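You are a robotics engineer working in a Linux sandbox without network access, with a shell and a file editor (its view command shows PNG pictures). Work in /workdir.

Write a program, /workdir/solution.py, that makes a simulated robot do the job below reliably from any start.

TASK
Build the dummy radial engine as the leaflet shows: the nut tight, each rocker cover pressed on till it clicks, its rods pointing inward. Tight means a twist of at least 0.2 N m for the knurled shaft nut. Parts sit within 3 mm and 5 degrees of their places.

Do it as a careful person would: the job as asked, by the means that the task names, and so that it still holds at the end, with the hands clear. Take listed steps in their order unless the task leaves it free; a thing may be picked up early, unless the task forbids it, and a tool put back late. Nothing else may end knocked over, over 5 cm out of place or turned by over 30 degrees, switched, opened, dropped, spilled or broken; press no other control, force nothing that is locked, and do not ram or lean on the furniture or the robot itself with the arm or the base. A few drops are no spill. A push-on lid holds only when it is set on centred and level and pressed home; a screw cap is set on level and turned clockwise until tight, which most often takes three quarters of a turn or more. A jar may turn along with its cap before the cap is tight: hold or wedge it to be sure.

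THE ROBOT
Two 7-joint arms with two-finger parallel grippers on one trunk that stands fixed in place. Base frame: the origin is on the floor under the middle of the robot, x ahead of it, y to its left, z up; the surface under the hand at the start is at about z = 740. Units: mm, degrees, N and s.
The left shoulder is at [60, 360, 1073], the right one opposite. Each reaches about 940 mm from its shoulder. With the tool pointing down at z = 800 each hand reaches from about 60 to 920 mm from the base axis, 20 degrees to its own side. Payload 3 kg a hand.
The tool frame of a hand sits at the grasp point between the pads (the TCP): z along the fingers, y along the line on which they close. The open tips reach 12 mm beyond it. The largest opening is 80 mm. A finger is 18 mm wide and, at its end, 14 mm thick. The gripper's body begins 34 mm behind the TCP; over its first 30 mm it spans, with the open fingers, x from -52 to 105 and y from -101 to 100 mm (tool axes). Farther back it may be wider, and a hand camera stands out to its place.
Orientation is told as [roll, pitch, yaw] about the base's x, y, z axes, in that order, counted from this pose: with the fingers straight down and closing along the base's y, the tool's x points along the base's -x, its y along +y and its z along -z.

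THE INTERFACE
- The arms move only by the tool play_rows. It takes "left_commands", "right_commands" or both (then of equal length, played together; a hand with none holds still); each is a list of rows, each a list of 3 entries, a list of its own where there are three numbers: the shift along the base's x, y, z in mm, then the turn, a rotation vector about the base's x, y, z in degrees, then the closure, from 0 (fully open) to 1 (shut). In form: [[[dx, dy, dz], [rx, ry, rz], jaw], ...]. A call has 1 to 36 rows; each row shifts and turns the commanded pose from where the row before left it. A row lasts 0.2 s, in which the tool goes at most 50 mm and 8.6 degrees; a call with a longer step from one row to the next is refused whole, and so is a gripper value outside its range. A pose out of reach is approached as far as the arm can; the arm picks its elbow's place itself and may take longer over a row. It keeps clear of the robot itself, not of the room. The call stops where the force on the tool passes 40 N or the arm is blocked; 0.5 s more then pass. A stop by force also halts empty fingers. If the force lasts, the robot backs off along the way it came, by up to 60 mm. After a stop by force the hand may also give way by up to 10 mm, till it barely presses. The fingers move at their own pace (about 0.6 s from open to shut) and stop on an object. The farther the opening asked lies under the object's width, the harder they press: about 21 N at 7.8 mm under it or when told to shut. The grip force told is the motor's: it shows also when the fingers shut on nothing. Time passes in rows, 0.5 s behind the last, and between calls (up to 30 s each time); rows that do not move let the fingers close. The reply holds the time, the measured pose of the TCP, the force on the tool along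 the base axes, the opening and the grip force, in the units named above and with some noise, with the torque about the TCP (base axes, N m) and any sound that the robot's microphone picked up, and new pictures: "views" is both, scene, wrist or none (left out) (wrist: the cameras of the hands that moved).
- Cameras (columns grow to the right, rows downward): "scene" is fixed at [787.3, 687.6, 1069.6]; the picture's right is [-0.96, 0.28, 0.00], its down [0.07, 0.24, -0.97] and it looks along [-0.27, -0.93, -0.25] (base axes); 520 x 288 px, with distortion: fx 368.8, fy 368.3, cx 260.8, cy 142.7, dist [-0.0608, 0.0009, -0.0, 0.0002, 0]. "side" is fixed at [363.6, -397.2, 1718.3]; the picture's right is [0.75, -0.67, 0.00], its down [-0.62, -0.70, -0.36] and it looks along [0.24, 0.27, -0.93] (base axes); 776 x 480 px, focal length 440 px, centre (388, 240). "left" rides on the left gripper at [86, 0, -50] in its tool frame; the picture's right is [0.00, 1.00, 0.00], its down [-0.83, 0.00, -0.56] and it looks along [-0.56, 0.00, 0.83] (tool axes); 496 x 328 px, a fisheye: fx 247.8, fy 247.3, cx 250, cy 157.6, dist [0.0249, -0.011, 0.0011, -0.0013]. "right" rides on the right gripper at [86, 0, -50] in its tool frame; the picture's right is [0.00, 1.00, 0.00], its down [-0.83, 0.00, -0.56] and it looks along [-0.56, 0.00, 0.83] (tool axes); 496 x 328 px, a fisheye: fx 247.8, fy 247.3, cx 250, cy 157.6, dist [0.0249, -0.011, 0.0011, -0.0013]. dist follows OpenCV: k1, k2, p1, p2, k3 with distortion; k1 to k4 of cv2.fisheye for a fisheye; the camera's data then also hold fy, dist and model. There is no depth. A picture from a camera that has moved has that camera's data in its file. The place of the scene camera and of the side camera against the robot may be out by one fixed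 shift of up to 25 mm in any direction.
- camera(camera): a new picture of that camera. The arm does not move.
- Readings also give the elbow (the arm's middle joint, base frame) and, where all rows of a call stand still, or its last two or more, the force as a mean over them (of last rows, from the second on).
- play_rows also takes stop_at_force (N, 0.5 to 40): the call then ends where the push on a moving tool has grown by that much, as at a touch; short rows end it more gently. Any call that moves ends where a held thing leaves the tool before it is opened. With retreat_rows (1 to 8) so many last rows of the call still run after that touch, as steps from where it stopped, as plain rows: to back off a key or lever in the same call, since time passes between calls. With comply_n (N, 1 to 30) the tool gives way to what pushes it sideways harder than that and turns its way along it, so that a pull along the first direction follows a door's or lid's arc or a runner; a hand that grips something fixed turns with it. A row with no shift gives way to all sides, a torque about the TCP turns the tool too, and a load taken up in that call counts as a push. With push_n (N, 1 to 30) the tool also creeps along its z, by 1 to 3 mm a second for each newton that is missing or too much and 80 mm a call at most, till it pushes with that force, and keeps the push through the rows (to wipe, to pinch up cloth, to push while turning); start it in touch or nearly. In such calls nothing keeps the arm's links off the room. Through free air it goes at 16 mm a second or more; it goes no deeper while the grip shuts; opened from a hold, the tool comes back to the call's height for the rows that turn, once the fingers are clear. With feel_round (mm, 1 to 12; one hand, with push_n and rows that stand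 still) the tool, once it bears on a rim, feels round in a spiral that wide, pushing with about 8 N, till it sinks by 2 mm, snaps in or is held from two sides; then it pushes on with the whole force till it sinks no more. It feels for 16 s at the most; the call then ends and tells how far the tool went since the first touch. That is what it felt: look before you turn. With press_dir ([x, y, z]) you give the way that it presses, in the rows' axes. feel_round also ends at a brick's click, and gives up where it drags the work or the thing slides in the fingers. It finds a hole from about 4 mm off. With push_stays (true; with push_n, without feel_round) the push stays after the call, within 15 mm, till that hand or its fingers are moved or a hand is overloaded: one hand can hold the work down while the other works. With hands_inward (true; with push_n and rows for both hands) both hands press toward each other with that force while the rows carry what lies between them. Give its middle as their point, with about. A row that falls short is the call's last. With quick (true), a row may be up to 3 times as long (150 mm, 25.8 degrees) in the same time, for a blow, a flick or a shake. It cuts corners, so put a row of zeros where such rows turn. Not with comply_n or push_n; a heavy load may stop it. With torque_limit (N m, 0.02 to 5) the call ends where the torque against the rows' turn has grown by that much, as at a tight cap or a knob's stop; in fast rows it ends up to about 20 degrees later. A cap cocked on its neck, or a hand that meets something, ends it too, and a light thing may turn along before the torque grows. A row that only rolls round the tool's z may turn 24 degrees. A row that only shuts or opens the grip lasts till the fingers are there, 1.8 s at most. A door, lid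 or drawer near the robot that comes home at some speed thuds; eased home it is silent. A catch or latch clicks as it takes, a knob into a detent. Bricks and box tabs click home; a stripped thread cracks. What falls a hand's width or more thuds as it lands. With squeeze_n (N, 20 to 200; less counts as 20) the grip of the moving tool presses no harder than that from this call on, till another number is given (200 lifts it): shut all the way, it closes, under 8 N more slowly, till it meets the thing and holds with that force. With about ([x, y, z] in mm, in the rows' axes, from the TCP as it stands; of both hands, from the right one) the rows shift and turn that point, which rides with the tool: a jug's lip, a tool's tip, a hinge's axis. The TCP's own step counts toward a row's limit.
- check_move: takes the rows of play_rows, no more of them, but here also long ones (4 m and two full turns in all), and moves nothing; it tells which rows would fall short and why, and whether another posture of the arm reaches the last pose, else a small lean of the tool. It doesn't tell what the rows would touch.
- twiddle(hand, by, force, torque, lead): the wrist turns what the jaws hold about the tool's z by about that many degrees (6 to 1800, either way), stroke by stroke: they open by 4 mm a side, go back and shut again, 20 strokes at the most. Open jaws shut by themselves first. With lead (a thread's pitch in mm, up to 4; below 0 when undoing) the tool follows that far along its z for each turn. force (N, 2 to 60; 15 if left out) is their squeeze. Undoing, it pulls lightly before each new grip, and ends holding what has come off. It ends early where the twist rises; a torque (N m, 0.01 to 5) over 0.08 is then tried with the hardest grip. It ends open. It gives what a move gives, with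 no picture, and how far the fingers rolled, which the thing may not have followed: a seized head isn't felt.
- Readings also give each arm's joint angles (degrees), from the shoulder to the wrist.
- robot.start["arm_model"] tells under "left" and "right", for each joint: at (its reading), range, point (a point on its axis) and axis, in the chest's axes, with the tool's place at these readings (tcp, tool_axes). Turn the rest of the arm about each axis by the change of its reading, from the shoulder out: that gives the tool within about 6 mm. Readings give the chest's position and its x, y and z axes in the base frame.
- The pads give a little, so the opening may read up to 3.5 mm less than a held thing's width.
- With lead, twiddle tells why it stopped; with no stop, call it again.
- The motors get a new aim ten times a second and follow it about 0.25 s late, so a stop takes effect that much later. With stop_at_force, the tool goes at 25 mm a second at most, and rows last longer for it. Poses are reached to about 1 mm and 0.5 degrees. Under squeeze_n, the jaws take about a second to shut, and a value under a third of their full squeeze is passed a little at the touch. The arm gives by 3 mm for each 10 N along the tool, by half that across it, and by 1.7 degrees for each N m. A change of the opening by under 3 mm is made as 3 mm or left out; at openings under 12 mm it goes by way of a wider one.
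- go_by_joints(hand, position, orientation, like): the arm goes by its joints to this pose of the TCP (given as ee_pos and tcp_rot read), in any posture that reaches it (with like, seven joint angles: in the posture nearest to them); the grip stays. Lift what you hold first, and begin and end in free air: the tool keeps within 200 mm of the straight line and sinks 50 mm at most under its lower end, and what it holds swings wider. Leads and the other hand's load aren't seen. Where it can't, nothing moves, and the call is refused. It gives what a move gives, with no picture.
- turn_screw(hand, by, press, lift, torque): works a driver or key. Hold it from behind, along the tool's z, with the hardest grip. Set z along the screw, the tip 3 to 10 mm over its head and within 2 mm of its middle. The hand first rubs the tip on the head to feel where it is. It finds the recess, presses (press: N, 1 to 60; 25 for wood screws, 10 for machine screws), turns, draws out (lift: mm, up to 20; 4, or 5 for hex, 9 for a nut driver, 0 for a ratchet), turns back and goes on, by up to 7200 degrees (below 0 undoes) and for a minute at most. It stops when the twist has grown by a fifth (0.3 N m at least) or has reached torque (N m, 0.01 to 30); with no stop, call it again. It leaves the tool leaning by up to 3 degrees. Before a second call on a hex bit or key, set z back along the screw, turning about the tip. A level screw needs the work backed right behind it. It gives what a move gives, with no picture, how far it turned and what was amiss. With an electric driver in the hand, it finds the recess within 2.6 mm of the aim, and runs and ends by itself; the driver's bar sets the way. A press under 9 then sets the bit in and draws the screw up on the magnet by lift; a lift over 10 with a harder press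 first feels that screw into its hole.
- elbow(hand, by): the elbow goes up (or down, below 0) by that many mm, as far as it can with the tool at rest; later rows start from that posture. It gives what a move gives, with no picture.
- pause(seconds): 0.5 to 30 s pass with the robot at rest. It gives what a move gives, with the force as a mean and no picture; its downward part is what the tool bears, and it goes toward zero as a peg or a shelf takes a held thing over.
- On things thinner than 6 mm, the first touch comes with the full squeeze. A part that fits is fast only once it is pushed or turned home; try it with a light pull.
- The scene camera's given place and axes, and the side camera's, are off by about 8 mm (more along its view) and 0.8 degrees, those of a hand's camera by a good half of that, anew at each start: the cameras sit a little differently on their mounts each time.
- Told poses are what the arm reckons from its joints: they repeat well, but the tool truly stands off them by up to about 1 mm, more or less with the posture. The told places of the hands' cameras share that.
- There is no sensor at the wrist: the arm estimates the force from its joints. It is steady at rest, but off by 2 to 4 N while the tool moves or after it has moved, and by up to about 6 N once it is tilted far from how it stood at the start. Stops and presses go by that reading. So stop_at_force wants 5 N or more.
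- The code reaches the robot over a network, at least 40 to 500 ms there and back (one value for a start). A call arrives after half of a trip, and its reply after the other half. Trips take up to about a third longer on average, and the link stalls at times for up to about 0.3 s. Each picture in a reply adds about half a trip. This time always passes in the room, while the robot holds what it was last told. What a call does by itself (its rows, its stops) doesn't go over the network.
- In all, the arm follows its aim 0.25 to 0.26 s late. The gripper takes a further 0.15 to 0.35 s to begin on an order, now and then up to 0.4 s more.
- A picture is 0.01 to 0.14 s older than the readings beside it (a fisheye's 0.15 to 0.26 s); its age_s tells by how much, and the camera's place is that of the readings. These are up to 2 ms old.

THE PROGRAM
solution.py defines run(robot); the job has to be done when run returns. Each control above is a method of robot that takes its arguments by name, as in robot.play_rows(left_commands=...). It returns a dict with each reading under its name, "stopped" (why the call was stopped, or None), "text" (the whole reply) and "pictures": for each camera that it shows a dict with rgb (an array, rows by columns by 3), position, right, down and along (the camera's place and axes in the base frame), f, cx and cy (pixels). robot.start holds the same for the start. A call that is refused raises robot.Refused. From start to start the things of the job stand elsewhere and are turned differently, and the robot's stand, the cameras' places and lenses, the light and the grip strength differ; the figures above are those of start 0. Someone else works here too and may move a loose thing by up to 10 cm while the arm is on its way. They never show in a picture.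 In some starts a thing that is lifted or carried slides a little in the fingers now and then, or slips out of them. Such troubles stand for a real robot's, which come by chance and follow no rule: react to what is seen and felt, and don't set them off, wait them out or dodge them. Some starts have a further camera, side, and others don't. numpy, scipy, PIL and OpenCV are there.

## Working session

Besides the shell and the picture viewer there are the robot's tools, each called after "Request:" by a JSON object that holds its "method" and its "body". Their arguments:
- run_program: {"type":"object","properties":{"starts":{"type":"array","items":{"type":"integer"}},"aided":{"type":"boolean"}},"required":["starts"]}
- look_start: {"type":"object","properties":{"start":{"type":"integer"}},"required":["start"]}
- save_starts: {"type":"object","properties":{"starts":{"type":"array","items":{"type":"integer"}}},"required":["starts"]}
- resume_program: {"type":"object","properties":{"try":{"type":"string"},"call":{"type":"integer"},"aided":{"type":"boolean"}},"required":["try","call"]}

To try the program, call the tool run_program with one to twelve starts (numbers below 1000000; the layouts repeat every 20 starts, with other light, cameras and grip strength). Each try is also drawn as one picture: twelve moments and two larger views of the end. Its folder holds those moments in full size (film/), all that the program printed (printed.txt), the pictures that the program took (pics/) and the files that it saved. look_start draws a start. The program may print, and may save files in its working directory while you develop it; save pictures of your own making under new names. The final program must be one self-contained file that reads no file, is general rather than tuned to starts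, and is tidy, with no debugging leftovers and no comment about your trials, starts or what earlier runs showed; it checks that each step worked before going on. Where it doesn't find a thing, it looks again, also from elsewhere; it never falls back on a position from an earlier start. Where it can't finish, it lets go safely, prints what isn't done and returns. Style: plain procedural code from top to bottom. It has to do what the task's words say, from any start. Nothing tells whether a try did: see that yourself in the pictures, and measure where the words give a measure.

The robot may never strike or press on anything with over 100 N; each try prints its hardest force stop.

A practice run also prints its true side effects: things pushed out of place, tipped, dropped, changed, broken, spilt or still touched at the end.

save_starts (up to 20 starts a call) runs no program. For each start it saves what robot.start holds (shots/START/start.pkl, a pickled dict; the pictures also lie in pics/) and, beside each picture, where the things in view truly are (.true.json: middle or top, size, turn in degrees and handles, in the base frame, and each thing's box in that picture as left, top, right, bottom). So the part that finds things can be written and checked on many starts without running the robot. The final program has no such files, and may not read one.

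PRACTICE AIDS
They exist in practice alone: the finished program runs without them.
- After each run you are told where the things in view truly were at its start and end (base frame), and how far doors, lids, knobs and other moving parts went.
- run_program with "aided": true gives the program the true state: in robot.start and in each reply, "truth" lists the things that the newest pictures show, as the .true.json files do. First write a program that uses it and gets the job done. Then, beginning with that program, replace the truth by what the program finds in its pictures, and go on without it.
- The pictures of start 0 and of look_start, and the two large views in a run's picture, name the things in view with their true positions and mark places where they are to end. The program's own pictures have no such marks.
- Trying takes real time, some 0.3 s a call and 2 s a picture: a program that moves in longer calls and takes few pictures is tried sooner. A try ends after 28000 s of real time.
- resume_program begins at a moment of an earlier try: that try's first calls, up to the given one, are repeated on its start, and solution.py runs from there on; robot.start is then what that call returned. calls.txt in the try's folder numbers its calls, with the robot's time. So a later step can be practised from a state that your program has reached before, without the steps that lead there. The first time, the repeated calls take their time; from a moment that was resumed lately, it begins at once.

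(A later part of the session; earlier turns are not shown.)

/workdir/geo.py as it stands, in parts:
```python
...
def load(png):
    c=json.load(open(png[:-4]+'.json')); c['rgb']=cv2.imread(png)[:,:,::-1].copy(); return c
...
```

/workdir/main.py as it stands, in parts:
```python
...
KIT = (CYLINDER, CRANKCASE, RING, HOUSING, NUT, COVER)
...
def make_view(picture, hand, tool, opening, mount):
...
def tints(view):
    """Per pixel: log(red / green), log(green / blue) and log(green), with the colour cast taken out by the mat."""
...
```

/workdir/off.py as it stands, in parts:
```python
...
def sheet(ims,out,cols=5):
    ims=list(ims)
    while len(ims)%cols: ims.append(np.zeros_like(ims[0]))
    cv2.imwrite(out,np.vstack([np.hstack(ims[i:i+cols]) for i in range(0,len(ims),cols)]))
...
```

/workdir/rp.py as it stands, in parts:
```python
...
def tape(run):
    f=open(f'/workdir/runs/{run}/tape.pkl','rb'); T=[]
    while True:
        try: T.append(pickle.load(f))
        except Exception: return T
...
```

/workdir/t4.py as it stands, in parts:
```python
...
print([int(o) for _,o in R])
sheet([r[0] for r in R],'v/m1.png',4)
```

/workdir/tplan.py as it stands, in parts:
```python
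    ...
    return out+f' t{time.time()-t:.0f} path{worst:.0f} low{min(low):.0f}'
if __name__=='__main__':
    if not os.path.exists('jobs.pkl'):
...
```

Request:
{"method": "run_program", "body": {"starts": [40,45,22,43], "aided": true}}

```text
start 40: the program ran to its end; ended at 863 s after 417 calls; force stops 0; side effects: re case on the floor; picture: runs/021_start40/film.png
truly, at the start (base frame, mm): engine backplate middle [628.0, -132.0, 787.0], turned -88.0 degrees; finned cylinder middle [462.0, -94.0, 755.0], turned 29.0 degrees; finned cylinder middle [545.0, 14.0, 755.0], turned 9.0 degrees; finned cylinder middle [405.0, -21.0, 755.0], turned 4.0 degrees; finned cylinder middle [680.0, 66.0, 755.0], turned 38.0 degrees; finned cylinder middle [439.0, 104.0, 755.0], turned -25.0 degrees; finned cylinder middle [556.0, 73.0, 755.0], turned -1.0 degrees; finned cylinder middle [438.0, 189.0, 755.0], turned 33.0 degrees; crankcase front middle [820.0, 111.0, 754.0], turned -86.0 degrees; ignition ring middle [708.0, -403.0, 744.0], turned -173.0 degrees; gear housing middle [709.0, 181.0, 752.0], turned -98.0 degrees; rocker cover middle [401.0, -199.0, 746.0], turned -16.0 degrees; rocker cover middle [683.0, -298.0, 746.0], turned -9.0 degrees; rocker cover middle [515.0, -281.0, 746.0], turned 20.0 degrees; rocker cover middle [603.0, -329.0, 746.0], turned 3.0 degrees; rocker cover middle [416.0, -290.0, 746.0], turned 0.0 degrees
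truly, at the end (base frame, mm): engine backplate middle [628.0, -132.0, 787.0], turned -87.0 degrees; finned cylinder middle [690.0, -129.0, 775.0], turned 3.0 degrees; finned cylinder middle [541.0, -15.0, 755.0], turned -123.0 degrees; finned cylinder middle [665.0, -81.0, 775.0], turned 54.0 degrees; finned cylinder middle [736.0, -47.0, 755.0], turned 8.0 degrees; finned cylinder middle [669.0, -180.0, 775.0], turned -49.0 degrees; finned cylinder middle [608.0, -124.0, 783.0], turned -85.0 degrees; finned cylinder middle [637.0, -218.0, 775.0], turned -136.0 degrees; crankcase front middle [315.0, -434.0, 14.0], turned -120.0 degrees; ignition ring middle [604.0, -344.0, 752.0], turned 173.0 degrees; gear housing middle [463.0, 174.0, 752.0], turned -59.0 degrees; rocker cover middle [492.0, -193.0, 746.0], turned -37.0 degrees; rocker cover middle [683.0, -300.0, 746.0], turned -10.0 degrees; rocker cover middle [676.0, -257.0, 755.0], turned 42.0 degrees; rocker cover middle [604.0, -330.0, 746.0], turned 1.0 degrees; rocker cover middle [591.0, -333.0, 764.0], turned -49.0 degrees
#127 DROP cylinder engine [ 622. -208.] 0.0
#135 mishap the cylinder slipped out of the fingers
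#152 DROP cylinder part [ 790. -141.] 0.0
#177 DROP cylinder engine [614. -62.] 45.0
#202 DROP cylinder engine [612. -89.] 45.0
#229 DROP gear housing mat [462. 174.] 0.0
#257 DROP ignition ring part [ 611. -332.] 0.0
#285 DROP shaft nut mat [ 546. -368.] 0.0
#313 DROP crankcase front part [ 422. -203.] 45.0
#339 DROP rocker cover part [ 614. -416.] 45.0
#367 DROP rocker cover mat [ 523. -232.] 45.0
#394 DROP rocker cover part [ 700. -320.] 45.0
#397 mishap a rocker cover is not where it was
#417 Not done: 4 x cylinder not mounted; 1 x crankcase front not mounted; 1 x ignition ring not mounted; 1 x gear housing not mounted; 1 x shaft nut not mounted; 7 x rocker cover not mounted; the nut is not tight

start 45: the program ran to its end; ended at 54 s after 27 calls; force stops 0; side effects: none; picture: runs/021_start45/film.png
truly, at the start (base frame, mm): engine backplate middle [563.0, -87.0, 787.0], turned -90.0 degrees; finned cylinder middle [395.0, 6.0, 755.0], turned 19.0 degrees; finned cylinder middle [409.0, -58.0, 755.0], turned -5.0 degrees; finned cylinder middle [396.0, 109.0, 755.0], turned 3.0 degrees; finned cylinder middle [573.0, 95.0, 755.0], turned 2.0 degrees; finned cylinder middle [369.0, 165.0, 755.0], turned -3.0 degrees; finned cylinder middle [462.0, 170.0, 755.0], turned -11.0 degrees; finned cylinder middle [395.0, 242.0, 755.0], turned 22.0 degrees; crankcase front middle [724.0, 125.0, 754.0], turned 156.0 degrees; ignition ring middle [357.0, -135.0, 744.0], turned -85.0 degrees; gear housing middle [581.0, 240.0, 752.0], turned 120.0 degrees; rocker cover middle [355.0, -221.0, 746.0], turned -29.0 degrees; rocker cover middle [585.0, -265.0, 746.0], turned -12.0 degrees; rocker cover middle [381.0, -289.0, 746.0], turned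 22.0 degrees; rocker cover middle [508.0, -276.0, 746.0], turned -24.0 degrees; rocker cover middle [399.0, -349.0, 746.0], turned 0.0 degrees
truly, at the end (base frame, mm): engine backplate middle [536.0, -147.0, 787.0], turned -89.0 degrees; finned cylinder middle [395.0, 6.0, 755.0], turned 19.0 degrees; finned cylinder middle [409.0, -58.0, 755.0], turned -5.0 degrees; finned cylinder middle [396.0, 109.0, 755.0], turned 3.0 degrees; finned cylinder middle [573.0, 95.0, 755.0], turned 2.0 degrees; finned cylinder middle [369.0, 165.0, 755.0], turned -3.0 degrees; finned cylinder middle [462.0, 170.0, 755.0], turned -11.0 degrees; finned cylinder middle [395.0, 242.0, 755.0], turned 22.0 degrees; crankcase front middle [724.0, 125.0, 754.0], turned 156.0 degrees; ignition ring middle [357.0, -135.0, 744.0], turned -85.0 degrees; gear housing middle [581.0, 240.0, 752.0], turned 120.0 degrees; rocker cover middle [355.0, -221.0, 746.0], turned -29.0 degrees; rocker cover middle [585.0, -265.0, 746.0], turned -12.0 degrees; rocker cover middle [381.0, -289.0, 746.0], turned 22.0 degrees; rocker cover middle [508.0, -276.0, 746.0], turned -24.0 degrees; rocker cover middle [399.0, -349.0, 746.0], turned 0.0 degrees
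#27 Traceback (most recent call last):
  File "solution.py", line 1491, in run
    _run(Proxy())
    ~~~~^^^^^^^^^
  File "solution.py", line 1304, in run
    work(job)
    ~~~~^^^^^
  File "solution.py", line 1324, in work
    look_over(job)
    ~~~~~~~~~^^^^^
  File "solution.py", line 1249, in look_over
    calibrate(job, arm)
    ~~~~~~~~~^^^^^^^^^^
  File "solution.py", line 989, in calibrate
    raise Mishap("the plate is not where it was")
<run_path>.Mishap: the plate is not where it was

start 22: the program ran to its end; ended at 925 s after 393 calls; force stops 0; side effects: none; picture: runs/021_start22/film.png
truly, at the start (base frame, mm): engine backplate middle [632.0, -83.0, 787.0], turned -96.0 degrees; finned cylinder middle [461.0, -52.0, 755.0], turned -2.0 degrees; finned cylinder middle [551.0, 67.0, 755.0], turned 16.0 degrees; finned cylinder middle [456.0, 105.0, 755.0], turned 17.0 degrees; finned cylinder middle [694.0, 105.0, 755.0], turned 34.0 degrees; finned cylinder middle [482.0, 188.0, 755.0], turned 3.0 degrees; finned cylinder middle [594.0, 215.0, 755.0], turned 2.0 degrees; finned cylinder middle [473.0, 296.0, 755.0], turned -17.0 degrees; crankcase front middle [753.0, 251.0, 754.0], turned -139.0 degrees; ignition ring middle [739.0, -319.0, 744.0], turned -77.0 degrees; gear housing middle [630.0, 286.0, 752.0], turned 74.0 degrees; rocker cover middle [461.0, -209.0, 746.0], turned -35.0 degrees; rocker cover middle [606.0, -229.0, 746.0], turned 4.0 degrees; rocker cover middle [505.0, -285.0, 746.0], turned -3.0 degrees; rocker cover middle [595.0, -296.0, 746.0], turned -16.0 degrees; rocker cover middle [472.0, -344.0, 746.0], turned -5.0 degrees
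truly, at the end (base frame, mm): engine backplate middle [632.0, -83.0, 787.0], turned -96.0 degrees; finned cylinder middle [676.0, -38.0, 775.0], turned 47.0 degrees; finned cylinder middle [624.0, -20.0, 775.0], turned 97.0 degrees; finned cylinder middle [695.0, -89.0, 775.0], turned -6.0 degrees; finned cylinder middle [612.0, -143.0, 775.0], turned -108.0 degrees; finned cylinder middle [667.0, -135.0, 775.0], turned -57.0 degrees; finned cylinder middle [579.0, -50.0, 775.0], turned 148.0 degrees; finned cylinder middle [573.0, -105.0, 775.0], turned -159.0 degrees; crankcase front middle [632.0, -82.0, 782.0], turned 10.0 degrees; ignition ring middle [632.0, -83.0, 786.0], turned 70.0 degrees; gear housing middle [633.0, -83.0, 808.0], turned 117.0 degrees; rocker cover middle [701.0, -89.0, 790.0], turned -6.0 degrees; rocker cover middle [777.0, 76.0, 746.0], turned -107.0 degrees; rocker cover middle [549.0, -99.0, 777.0], turned 93.0 degrees; rocker cover middle [514.0, -133.0, 746.0], turned -119.0 degrees; rocker cover middle [680.0, -33.0, 790.0], turned 46.0 degrees
#223 DROP shaft nut engine [ 638. -116.] 0.0
#277 DROP rocker cover engine [576. -69.] 45.0
#301 DROP rocker cover engine [584. -87.] 45.0
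#325 DROP rocker cover engine [572. -74.] 45.0
#350 DROP rocker cover engine [705. -99.] 0.0
#374 DROP rocker cover engine [701.  -4.] 0.0
#393 Not done: 1 x shaft nut not mounted; 5 x rocker cover not mounted; the nut is not tight

start 43: the program ran to its end; ended at 755 s after 368 calls; force stops 0; side effects: none; picture: runs/021_start43/film.png
truly, at the start (base frame, mm): engine backplate middle [608.0, -133.0, 787.0], turned -99.0 degrees; finned cylinder middle [433.0, -116.0, 755.0], turned -15.0 degrees; finned cylinder middle [543.0, 26.0, 755.0], turned 1.0 degrees; finned cylinder middle [455.0, 30.0, 755.0], turned -3.0 degrees; finned cylinder middle [584.0, 86.0, 755.0], turned 7.0 degrees; finned cylinder middle [448.0, 114.0, 755.0], turned -3.0 degrees; finned cylinder middle [649.0, 154.0, 755.0], turned -4.0 degrees; finned cylinder middle [504.0, 224.0, 755.0], turned -20.0 degrees; crankcase front middle [673.0, 74.0, 754.0], turned -90.0 degrees; ignition ring middle [661.0, -525.0, 744.0], turned 5.0 degrees; gear housing middle [679.0, 223.0, 752.0], turned 41.0 degrees; rocker cover middle [442.0, -247.0, 746.0], turned -9.0 degrees; rocker cover middle [613.0, -284.0, 746.0], turned 4.0 degrees; rocker cover middle [422.0, -316.0, 746.0], turned 31.0 degrees; rocker cover middle [511.0, -301.0, 746.0], turned -3.0 degrees; rocker cover middle [452.0, -396.0, 746.0], turned -5.0 degrees
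truly, at the end (base frame, mm): engine backplate middle [608.0, -133.0, 787.0], turned -99.0 degrees; finned cylinder middle [470.0, -133.0, 752.0], turned -29.0 degrees; finned cylinder middle [604.0, -70.0, 775.0], turned 94.0 degrees; finned cylinder middle [449.0, -283.0, 751.0], turned -22.0 degrees; finned cylinder middle [670.0, -142.0, 775.0], turned -9.0 degrees; finned cylinder middle [654.0, -90.0, 775.0], turned 44.0 degrees; finned cylinder middle [640.0, -187.0, 775.0], turned -60.0 degrees; finned cylinder middle [549.0, 42.0, 755.0], turned -150.0 degrees; crankcase front middle [578.0, -267.0, 754.0], turned -53.0 degrees; ignition ring middle [653.0, 110.0, 744.0], turned -162.0 degrees; gear housing middle [501.0, -299.0, 759.0], turned 95.0 degrees; rocker cover middle [443.0, -242.0, 746.0], turned -8.0 degrees; rocker cover middle [609.0, -313.0, 746.0], turned 29.0 degrees; rocker cover middle [421.0, -317.0, 746.0], turned 32.0 degrees; rocker cover middle [511.0, -301.0, 746.0], turned -3.0 degrees; rocker cover middle [755.0, -100.0, 746.0], turned 156.0 degrees
#68 mishap the cylinder slipped out of the fingers
#86 DROP cylinder mat [ 436. -116.] 0.0
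#113 DROP cylinder part [ 521. -287.] 45.0
#174 mishap the cylinder slipped out of the fingers
#189 DROP cylinder engine [541.  39.] 0.0
#213 DROP crankcase front engine [ 606. -233.] 0.0
#240 DROP gear housing part [ 517. -296.] 0.0
#268 DROP shaft nut part [ 632. -279.] 45.0
#295 DROP ignition ring mat [668.  84.] 45.0
#320 DROP rocker cover engine [ 672. -111.] 0.0
#324 mishap the hand met something on its way to a rocker cover
#349 DROP rocker cover engine [ 524. -172.] 0.0
#368 Not done: 3 x cylinder not mounted; 1 x crankcase front not mounted; 1 x ignition ring not mounted; 1 x gear housing not mounted; 1 x shaft nut not mounted; 7 x rocker cover not mounted; the nut is not tight
```

```bash
cd /workdir; export OMP_NUM_THREADS=1 OPENBLAS_NUM_THREADS=1
grep -B2 "held thing left" runs/021*/log.txt runs/019*/log.txt | cut -c1-175
cat > tmp1.py <<'E'
from rp import *
for run in ['021_start40','021_start43','020_start29','019_start19']:
    T=tape(run)
    for n,(name,kw,rep) in enumerate(T):
        if name=='go_by_joints' and rep['stopped']:
            k=kw['hand']+'_joint angles'; a=np.array(T[n-1][2][k]); b=np.array(kw['like']); c=np.array(rep[k])
            print(run,n,a,b,c,(c-a)/(b-a)); print(rep['text'][:600])
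T=tape('020_start23'); R=[]
for n,(name,kw,rep) in enumerate(T):
    if name=='go_by_joints':
        k=kw['hand']+'_joint angles'; d=np.abs(np.array(rep[k])-T[n-1][2][k]); R.append((d.max(),d.argmax(),rep['clock']-T[n-1][2]['clock'],np.abs(np.array(rep[k])-kw['like']).max()))
print(np.array(sorted(R))[::3])
print(T[150][2]['text'][:300])
E
python3 tmp1.py
```

```text
runs/021_start40/log.txt-#132 281.6 r2 [682.5, 69.0, 755.8] [0.0, 0.1, -142.5] op 27.5 33.8 F [-0.3, -0.9, 0.6] T 0.07  
runs/021_start40/log.txt-#133 283.6 r6 [682.5, 68.7, 914.3] [0.0, 0.0, -142.5] op 27.5 33.8 F [-0.1, 0.4, -0.5] T 0.05  
runs/021_start40/log.txt:#134 285.3 rJ [798.2, -160.7, 918.2] [1.1, 0.8, 175.1] op 0.0 26.5 F [13.1, -34.0, 4.5] T -0.38  STOP stopped (right hand): the held thing left the to
--
runs/021_start43/log.txt-#66 139.2 r2 [435.9, -115.8, 755.9] [0.0, 0.0, 164.6] op 42.0 0.1 F [-1.7, -0.4, -2.6] T 0.11  
runs/021_start43/log.txt-#67 140.9 r2 [435.9, -115.9, 756.0] [0.0, 0.0, 164.6] op 27.5 30.7 F [-1.7, -0.3, -2.6] T 0.1  
runs/021_start43/log.txt:#68 142.6 r6 [435.6, -116.4, 892.2] [0.0, 0.0, 164.5] op 0.0 22.1 F [-1.6, 2.0, -1.6] T -0.03  STOP stopped in row 5 (right hand): the held thing left
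--
runs/021_start43/log.txt-#171 352.9 r2 [507.5, 223.5, 759.1] [0.1, -0.1, 160.5] op 27.5 31.4 F [-1.8, 2.5, 0.3] T -0.01  
runs/021_start43/log.txt-#172 354.8 r6 [507.2, 222.6, 914.7] [0.2, -0.2, 160.5] op 27.5 30.9 F [1.0, 2.4, -1.0] T 0.01  
runs/021_start43/log.txt:#173 358.4 rJ [541.0, 38.2, 918.6] [0.0, -0.2, 31.1] op 0.0 24.7 F [-1.4, -0.9, -1.4] T -0.03  STOP stopped (right hand): the held thing left the tool
--
runs/019_start19/log.txt-#262 564.6 r2 [404.1, 197.1, 755.9] [-0.1, 0.0, -172.7] op 27.6 35.1 F [1.3, 0.4, 1.5] T 0.17  
runs/019_start19/log.txt-#263 566.7 r6 [420.6, 197.0, 914.6] [0.0, 0.0, -172.8] op 27.6 34.9 F [0.1, 1.2, -0.9] T 0.22  
runs/019_start19/log.txt:#264 568.7 rJ [506.5, 39.3, 918.8] [-0.2, 0.0, 135.5] op 0.0 26.8 F [1.8, -0.6, 0.7] T 0.05  STOP stopped (right hand): the held thing left the tool; 
021_start40 134 [  32.    47.7    3.9   69.8   -3.2   62.6 -181.4] [   1.44   50.01    0.     65.51   -0.     64.47 -135.4 ] [  16.9   49.    -1.8   66.7   -0.3   64.  -159.2] [0.49 0.56 1.46 0.72 0.91 0.75 0.48]
clock: 285.3
left_ee_pos: [303.6, 534.0, 1141.3]
left_tcp_rot: [0.0, 0.1, -0.3]
left_force: [1.0, -1.7, -0.9]
left_wrist_torque: [0.02, 0.23, 0.15]
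left_opening: 80.0
left_grasp_force: 0.0
left_joint angles: [-37.1, -48.0, 0.5, 150.0, 0.6, 78.1, -37.3]
left_elbow: [-83.1, 251.1, 1346.0]
right_ee_pos: [798.2, -160.7, 918.2]
right_tcp_rot: [1.1, 0.8, 175.1]
right_force: [13.1, -34.0, 4.5]
right_wrist_torque: [2.48, 1.27, -0.38]
right_opening: 0.0
right_grasp_force: 26.5
right_joint angles: [16.9, 49.0, -1.8, 66.7, -0.3, 64.0, -159.2]
right_elbow: [341.2, -277.0, 1218.1]
chest position: [1.7, -4.
021_start43 173 [  51.9   42.9    0.8   78.1   -0.5   59.3 -107.7] [ 34.87  16.33   0.   121.77   0.    41.9   52.23] [ 39.8  23.4  -0.1 110.2   0.   46.2   8.5] [0.71 0.73 1.12 0.74 1.   0.75 0.73]
clock: 358.4
left_ee_pos: [299.7, 539.3, 1140.1]
left_tcp_rot: [0.2, 0.0, -0.1]
left_force: [0.4, -1.0, -0.3]
left_wrist_torque: [0.27, -0.01, 0.07]
left_opening: 80.0
left_grasp_force: 0.1
left_joint angles: [-37.5, -48.3, 0.5, 150.2, 0.3, 78.0, -37.3]
left_elbow: [-83.0, 249.1, 1345.1]
right_ee_pos: [541.0, 38.2, 918.6]
right_tcp_rot: [0.0, -0.2, 31.1]
right_force: [-1.4, -0.9, -1.4]
right_wrist_torque: [-0.06, -0.06, -0.03]
right_opening: 0.0
right_grasp_force: 24.7
right_joint angles: [39.8, 23.4, -0.1, 110.2, 0.0, 46.2, 8.5]
right_elbow: [214.9, -231.8, 1330.1]
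chest position: [-0.2, -0.7
020_start29 134 [  46.5   14.6    3.6  124.5   -1.6   40.9 -126.2] [ 20.52   3.84   0.   139.85  -0.    36.31 -57.27] [ 24.7   4.4  -3.2 139.1   0.7  36.5 -60.7] [0.84 0.95 1.89 0.95 1.44 0.96 0.95]
clock: 289.9
left_ee_pos: [329.9, 339.6, 1140.4]
left_tcp_rot: [-0.1, 0.2, 0.1]
left_force: [-0.9, 2.0, -0.6]
left_wrist_torque: [-0.3, 0.14, -0.01]
left_opening: 80.0
left_grasp_force: 0.0
left_joint angles: [3.7, -54.4, 0.3, 153.1, 0.4, 81.4, 3.9]
left_elbow: [-147.9, 373.0, 1323.9]
right_ee_pos: [514.7, -180.9, 915.2]
right_tcp_rot: [0.1, -0.1, 81.7]
right_force: [0.2, 0.3, 0.4]
right_wrist_torque: [-0.09, -0.03, -0.08]
right_opening: 0.0
right_grasp_force: 26.3
right_joint angles: [24.7, 4.4, -3.2, 139.1, 0.7, 36.5, -60.7]
right_elbow: [158.0, -320.0, 1381.9]
chest position: [-0.2, -0.6, 1
019_start19 264 [  55.1   29.8    2.2  100.3   -1.4   49.9 -129.3] [ 24.11   7.93   0.   134.2   -0.    37.88 -49.4 ] [ 42.   19.8   0.  115.9  -0.2  44.2 -93.4] [0.42 0.46 1.   0.46 0.86 0.47 0.45]
clock: 568.7
left_ee_pos: [330.5, 336.8, 1140.8]
left_tcp_rot: [-0.2, -0.1, -0.1]
left_force: [-1.1, -3.5, 0.3]
left_wrist_torque: [0.4, 0.03, 0.02]
left_opening: 79.9
left_grasp_force: 0.1
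left_joint angles: [3.4, -54.5, 0.5, 153.3, 0.7, 81.2, 3.4]
left_elbow: [-149.1, 370.9, 1323.0]
right_ee_pos: [506.5, 39.3, 918.8]
right_tcp_rot: [-0.2, 0.0, 135.5]
right_force: [1.8, -0.6, 0.7]
right_wrist_torque: [-0.22, 0.42, 0.05]
right_opening: 0.0
right_grasp_force: 26.8
right_joint angles: [42.0, 19.8, 0.0, 115.9, -0.2, 44.2, -93.4]
right_elbow: [196.9, -236.9, 1341.8]
chest position: [0.3, -2.7, 107
[[ 12.8    6.     1.2    0.4 ]
 [ 22.1    0.     2.2    1.1 ]
 [ 27.4    0.     1.7    2.6 ]
 [ 30.     3.     1.7    0.9 ]
 [ 33.7    1.     1.7    0.21]
 [ 38.8    1.     2.     0.41]
 [ 39.9    3.     1.9    3.7 ]
 [ 42.4    6.     1.8    1.5 ]
 [ 51.9    6.     2.8    0.7 ]
 [ 57.2    6.     2.2    5.52]
 [ 59.8    1.     2.5    2.6 ]
 [ 64.1    1.     2.6    4.2 ]
 [ 72.9    1.     2.8    1.75]
 [ 78.7    6.     2.6    4.65]
 [ 82.7    6.     2.8    0.23]
 [ 94.6    6.     3.     2.6 ]
 [120.5    6.     3.6    1.6 ]
 [134.2    6.     4.     1.  ]
 [158.2    6.     4.5    1.8 ]
 [183.6    6.     5.1    2.7 ]
 [202.3    6.     5.6    2.1 ]
 [225.7    6.     6.1    0.5 ]
 [232.7    6.     6.2    4.8 ]
 [260.9    6.     6.9    2.8 ]]
clock: 287.1
left_ee_pos: [330.2, 340.0, 1139.9]
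left_tcp_rot: [-0.1, -0.1, 0.0]
left_force: [-0.4, -1.2, -0.9]
left_wrist_torque: [0.01, -0.23, 0.15]
left_opening: 79.9
left_grasp_force: 0.1
left_joint angles: [3.9, -54.6, 0.2, 153.3, 0.2, 81.2, 4.0]
left_elbow: [-148.9, 374.1, 1323.0]
right_ee_pos
```

```bash
cd /workdir; export OMP_NUM_THREADS=1 OPENBLAS_NUM_THREADS=1
grep -A2 "^#134 " runs/021_start40/log.txt | cut -c1-140; grep ROOM runs/021_start40/log.txt
cat > drops.py <<'E'
from off import *
def drops(runs=('021_start40','021_start22','021_start43')):
    D=[]
    for r in runs:
        f=open(f'runs/{r}/drops.pkl','rb')
        while True:
            try: D.append(pickle.load(f)); D[-1]['run']=r
            except EOFError: break
    return D
if __name__=='__main__':
    D=drops(); ims=[]
    for i,d in enumerate(D):
        print(i,d['run'],KIT[d['kind']].name,d['where'],len(d['views']))
        p=d['views'][0][0]; im=(255*(p['rgb'][::-1,::-1,::-1]/255.)**0.8).astype(np.uint8).copy(); cv2.putText(im,f"{i} {KIT[d['kind']].name}",(5,18),0,0.6,(0,255,255),2); ims.append(im)
    sheet(ims[:12],'v/m1.png',4); sheet(ims[12:],'v/m2.png',4)
E
python3 drops.py
```

```text
#134 285.3 rJ [798.2, -160.7, 918.2] [1.1, 0.8, 175.1] op 0.0 26.5 F [13.1, -34.0, 4.5] T -0.38  STOP stopped (right hand): the held thing l
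#135 286.2 r1 [789.9, -141.1, 916.7] [0.4, 0.0, 176.5] op 0.0 26.1 F [0.9, -1.5, 1.5] T -0.05  
SAY mishap the cylinder slipped out of the fingers
ROOM [ 378. -504.  736.  246.] -592.0 768.7 440.0 663
0 021_start40 cylinder engine 6
1 021_start40 cylinder part 6
2 021_start40 cylinder engine 6
3 021_start40 cylinder engine 6
4 021_start40 gear housing mat 6
5 021_start40 ignition ring part 6
6 021_start40 shaft nut mat 6
7 021_start40 crankcase front part 6
8 021_start40 rocker cover part 5
9 021_start40 rocker cover mat 6
10 021_start40 rocker cover part 6
11 021_start22 shaft nut engine 6
12 021_start22 rocker cover engine 6
13 021_start22 rocker cover engine 6
14 021_start22 rocker cover engine 6
15 021_start22 rocker cover engine 6
16 021_start22 rocker cover engine 6
17 021_start43 cylinder mat 6
18 021_start43 cylinder part 6
19 021_start43 cylinder engine 6
20 021_start43 crankcase front engine 6
21 021_start43 gear housing part 6
22 021_start43 shaft nut part 6
23 021_start43 ignition ring mat 6
24 021_start43 rocker cover engine 6
25 021_start43 rocker cover engine 6
```

View /workdir/v/m1.png

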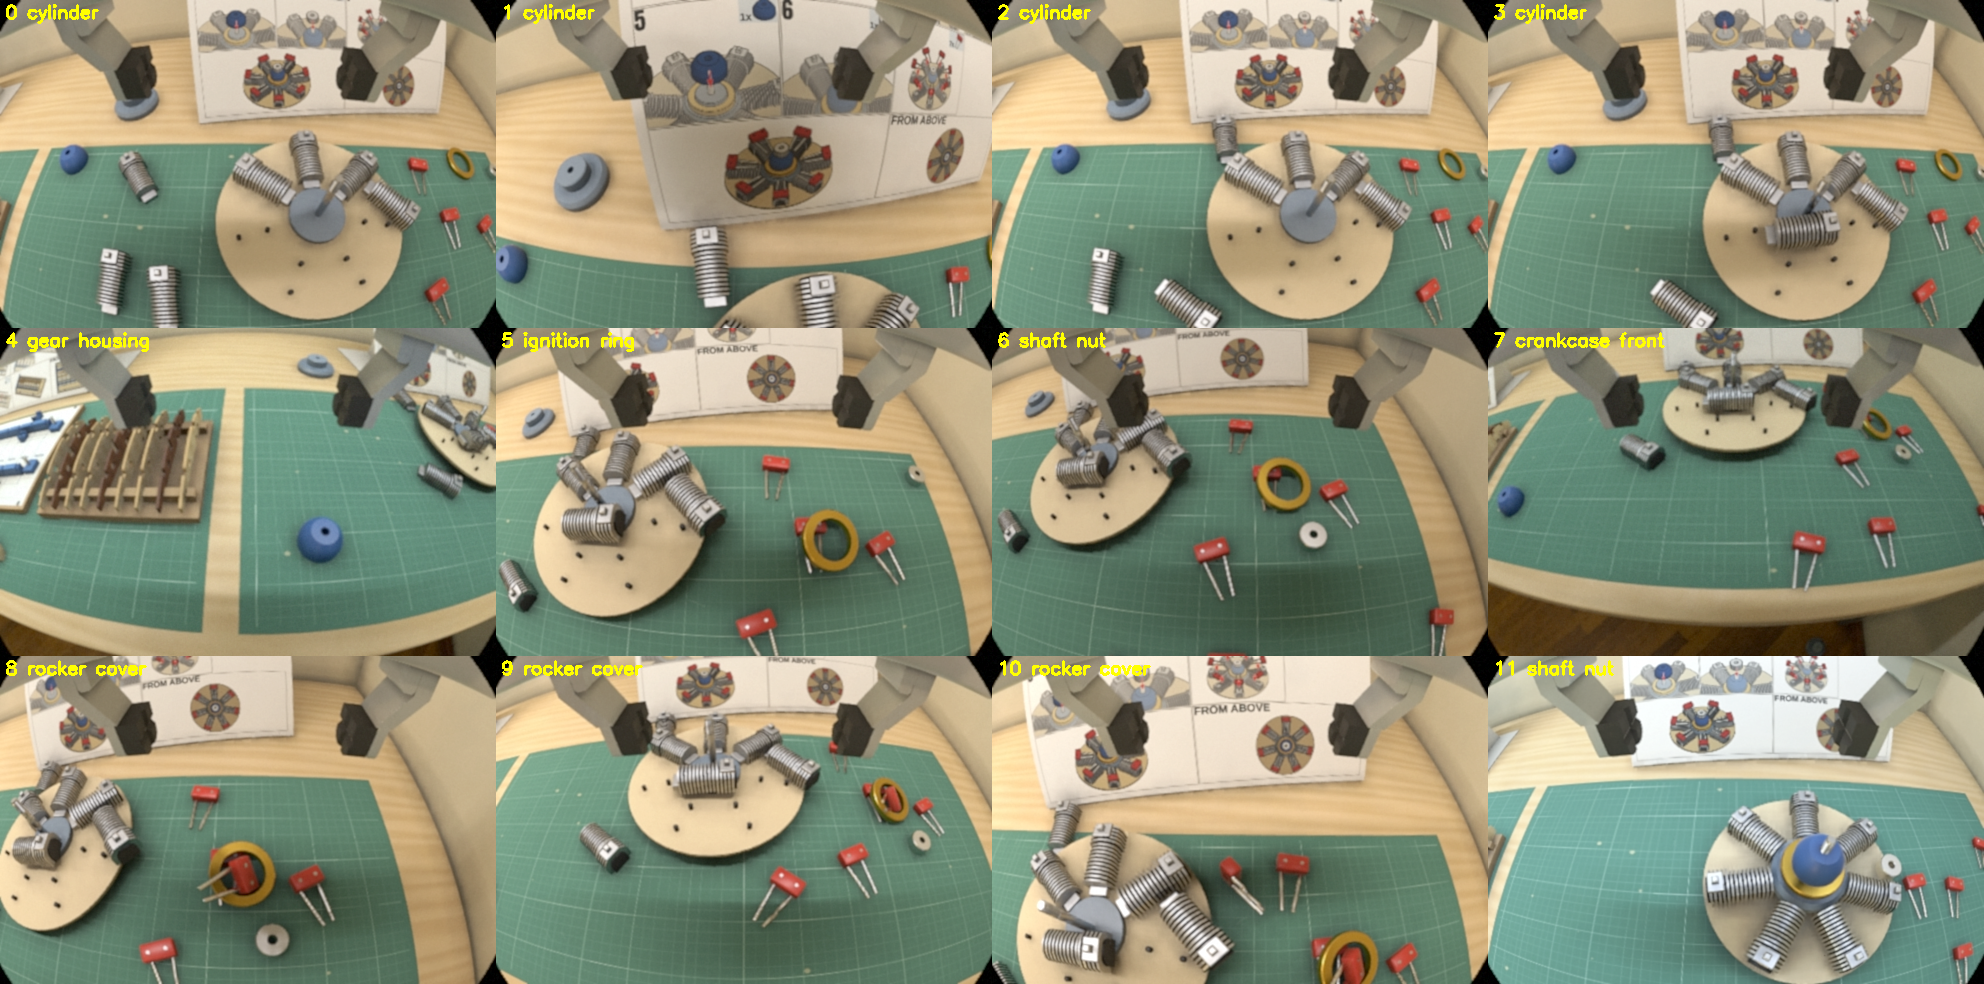

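View /workdir/v/m2.png

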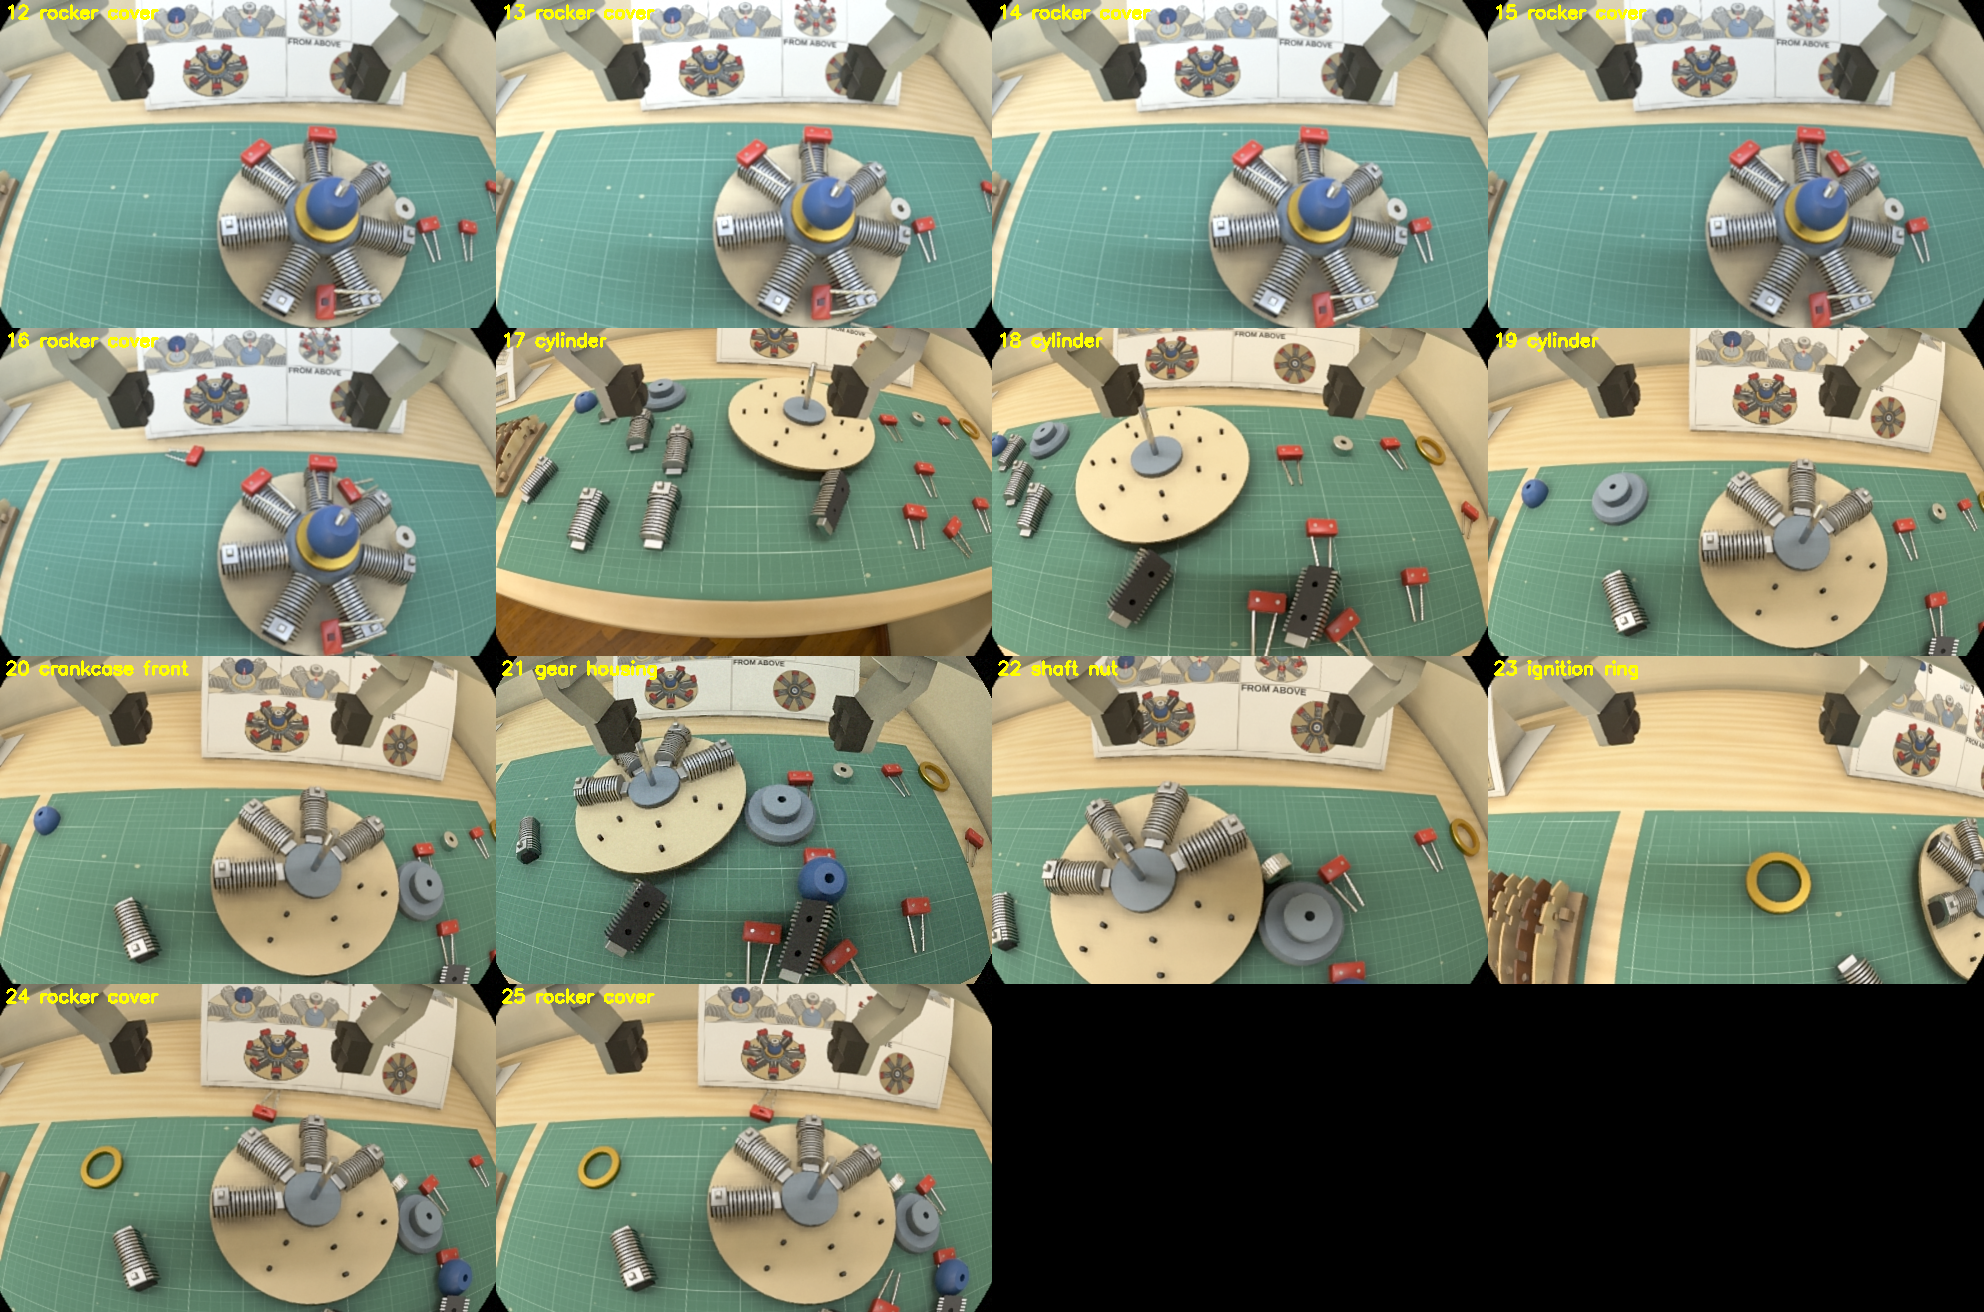

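```bash
cd /workdir; export OMP_NUM_THREADS=1 OPENBLAS_NUM_THREADS=1
cat > tmp1.py <<'E'
from drops import *
D=drops()
P={11:dict(nut=(402,209),plate=(235,235),plate2=(320,300),wood=(60,100),cyl=(255,230),crank=(297,222),shaft=(338,192)),22:dict(nut=(283,208),plate=(100,270),wood=(100,110),crank=(320,290),hub=(150,235),cyl=(85,220)),18:dict(under=(143,262),under2=(318,262),plate=(150,190),nut=(349,113),shadow=(250,255)),6:dict(nut=(312,207),plate=(100,190),wood=(400,60),cyl=(85,142))}
for i,pts in P.items():
    v=make_view(*D[i]['views'][0]); t=tints(v)[::-1,::-1]
    print(i,{k:np.median(t[y-2:y+3,x-2:x+3].reshape(-1,3),0).astype(float).round(2).tolist() for k,(x,y) in pts.items()})
ims=[]
for i in (11,22,18,6,3,21):
    v=make_view(*D[i]['views'][0]); w,y,l=cv2.split(tints(v)[::-1,::-1].copy())
    ims.append(np.clip(np.dstack([(w>-0.2)*(w+y<0.33)*255,(w>-0.1)*(w+y<0.5)*255,(w+y)*200+100]),0,255).astype(np.uint8))
sheet(ims,'v/m1.png',3)
E
python3 tmp1.py
```

```text
11 {'nut': [0.09, 0.2, 4.72], 'plate': [0.06, 0.15, 4.57], 'plate2': [0.14, 0.3, 5.02], 'wood': [0.15, 0.36, 5.45], 'cyl': [0.04, 0.08, 4.91], 'crank': [0.25, 0.89, 4.8], 'shaft': [0.06, 0.16, 5.13]}
22 {'nut': [0.03, 0.06, 5.36], 'plate': [0.11, 0.25, 5.32], 'wood': [0.16, 0.34, 5.27], 'crank': [-0.07, -0.04, 4.66], 'hub': [-0.06, -0.03, 4.91], 'cyl': [0.02, 0.04, 5.04]}
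18 {'under': [0.06, 0.12, 3.72], 'under2': [0.05, 0.1, 3.88], 'plate': [0.09, 0.26, 5.42], 'nut': [0.06, 0.18, 4.91], 'shadow': [-0.35, 0.26, 4.42]}
6 {'nut': [0.02, 0.05, 5.28], 'plate': [0.1, 0.26, 5.22], 'wood': [0.07, 0.19, 4.72], 'cyl': [0.03, 0.09, 4.74]}
```

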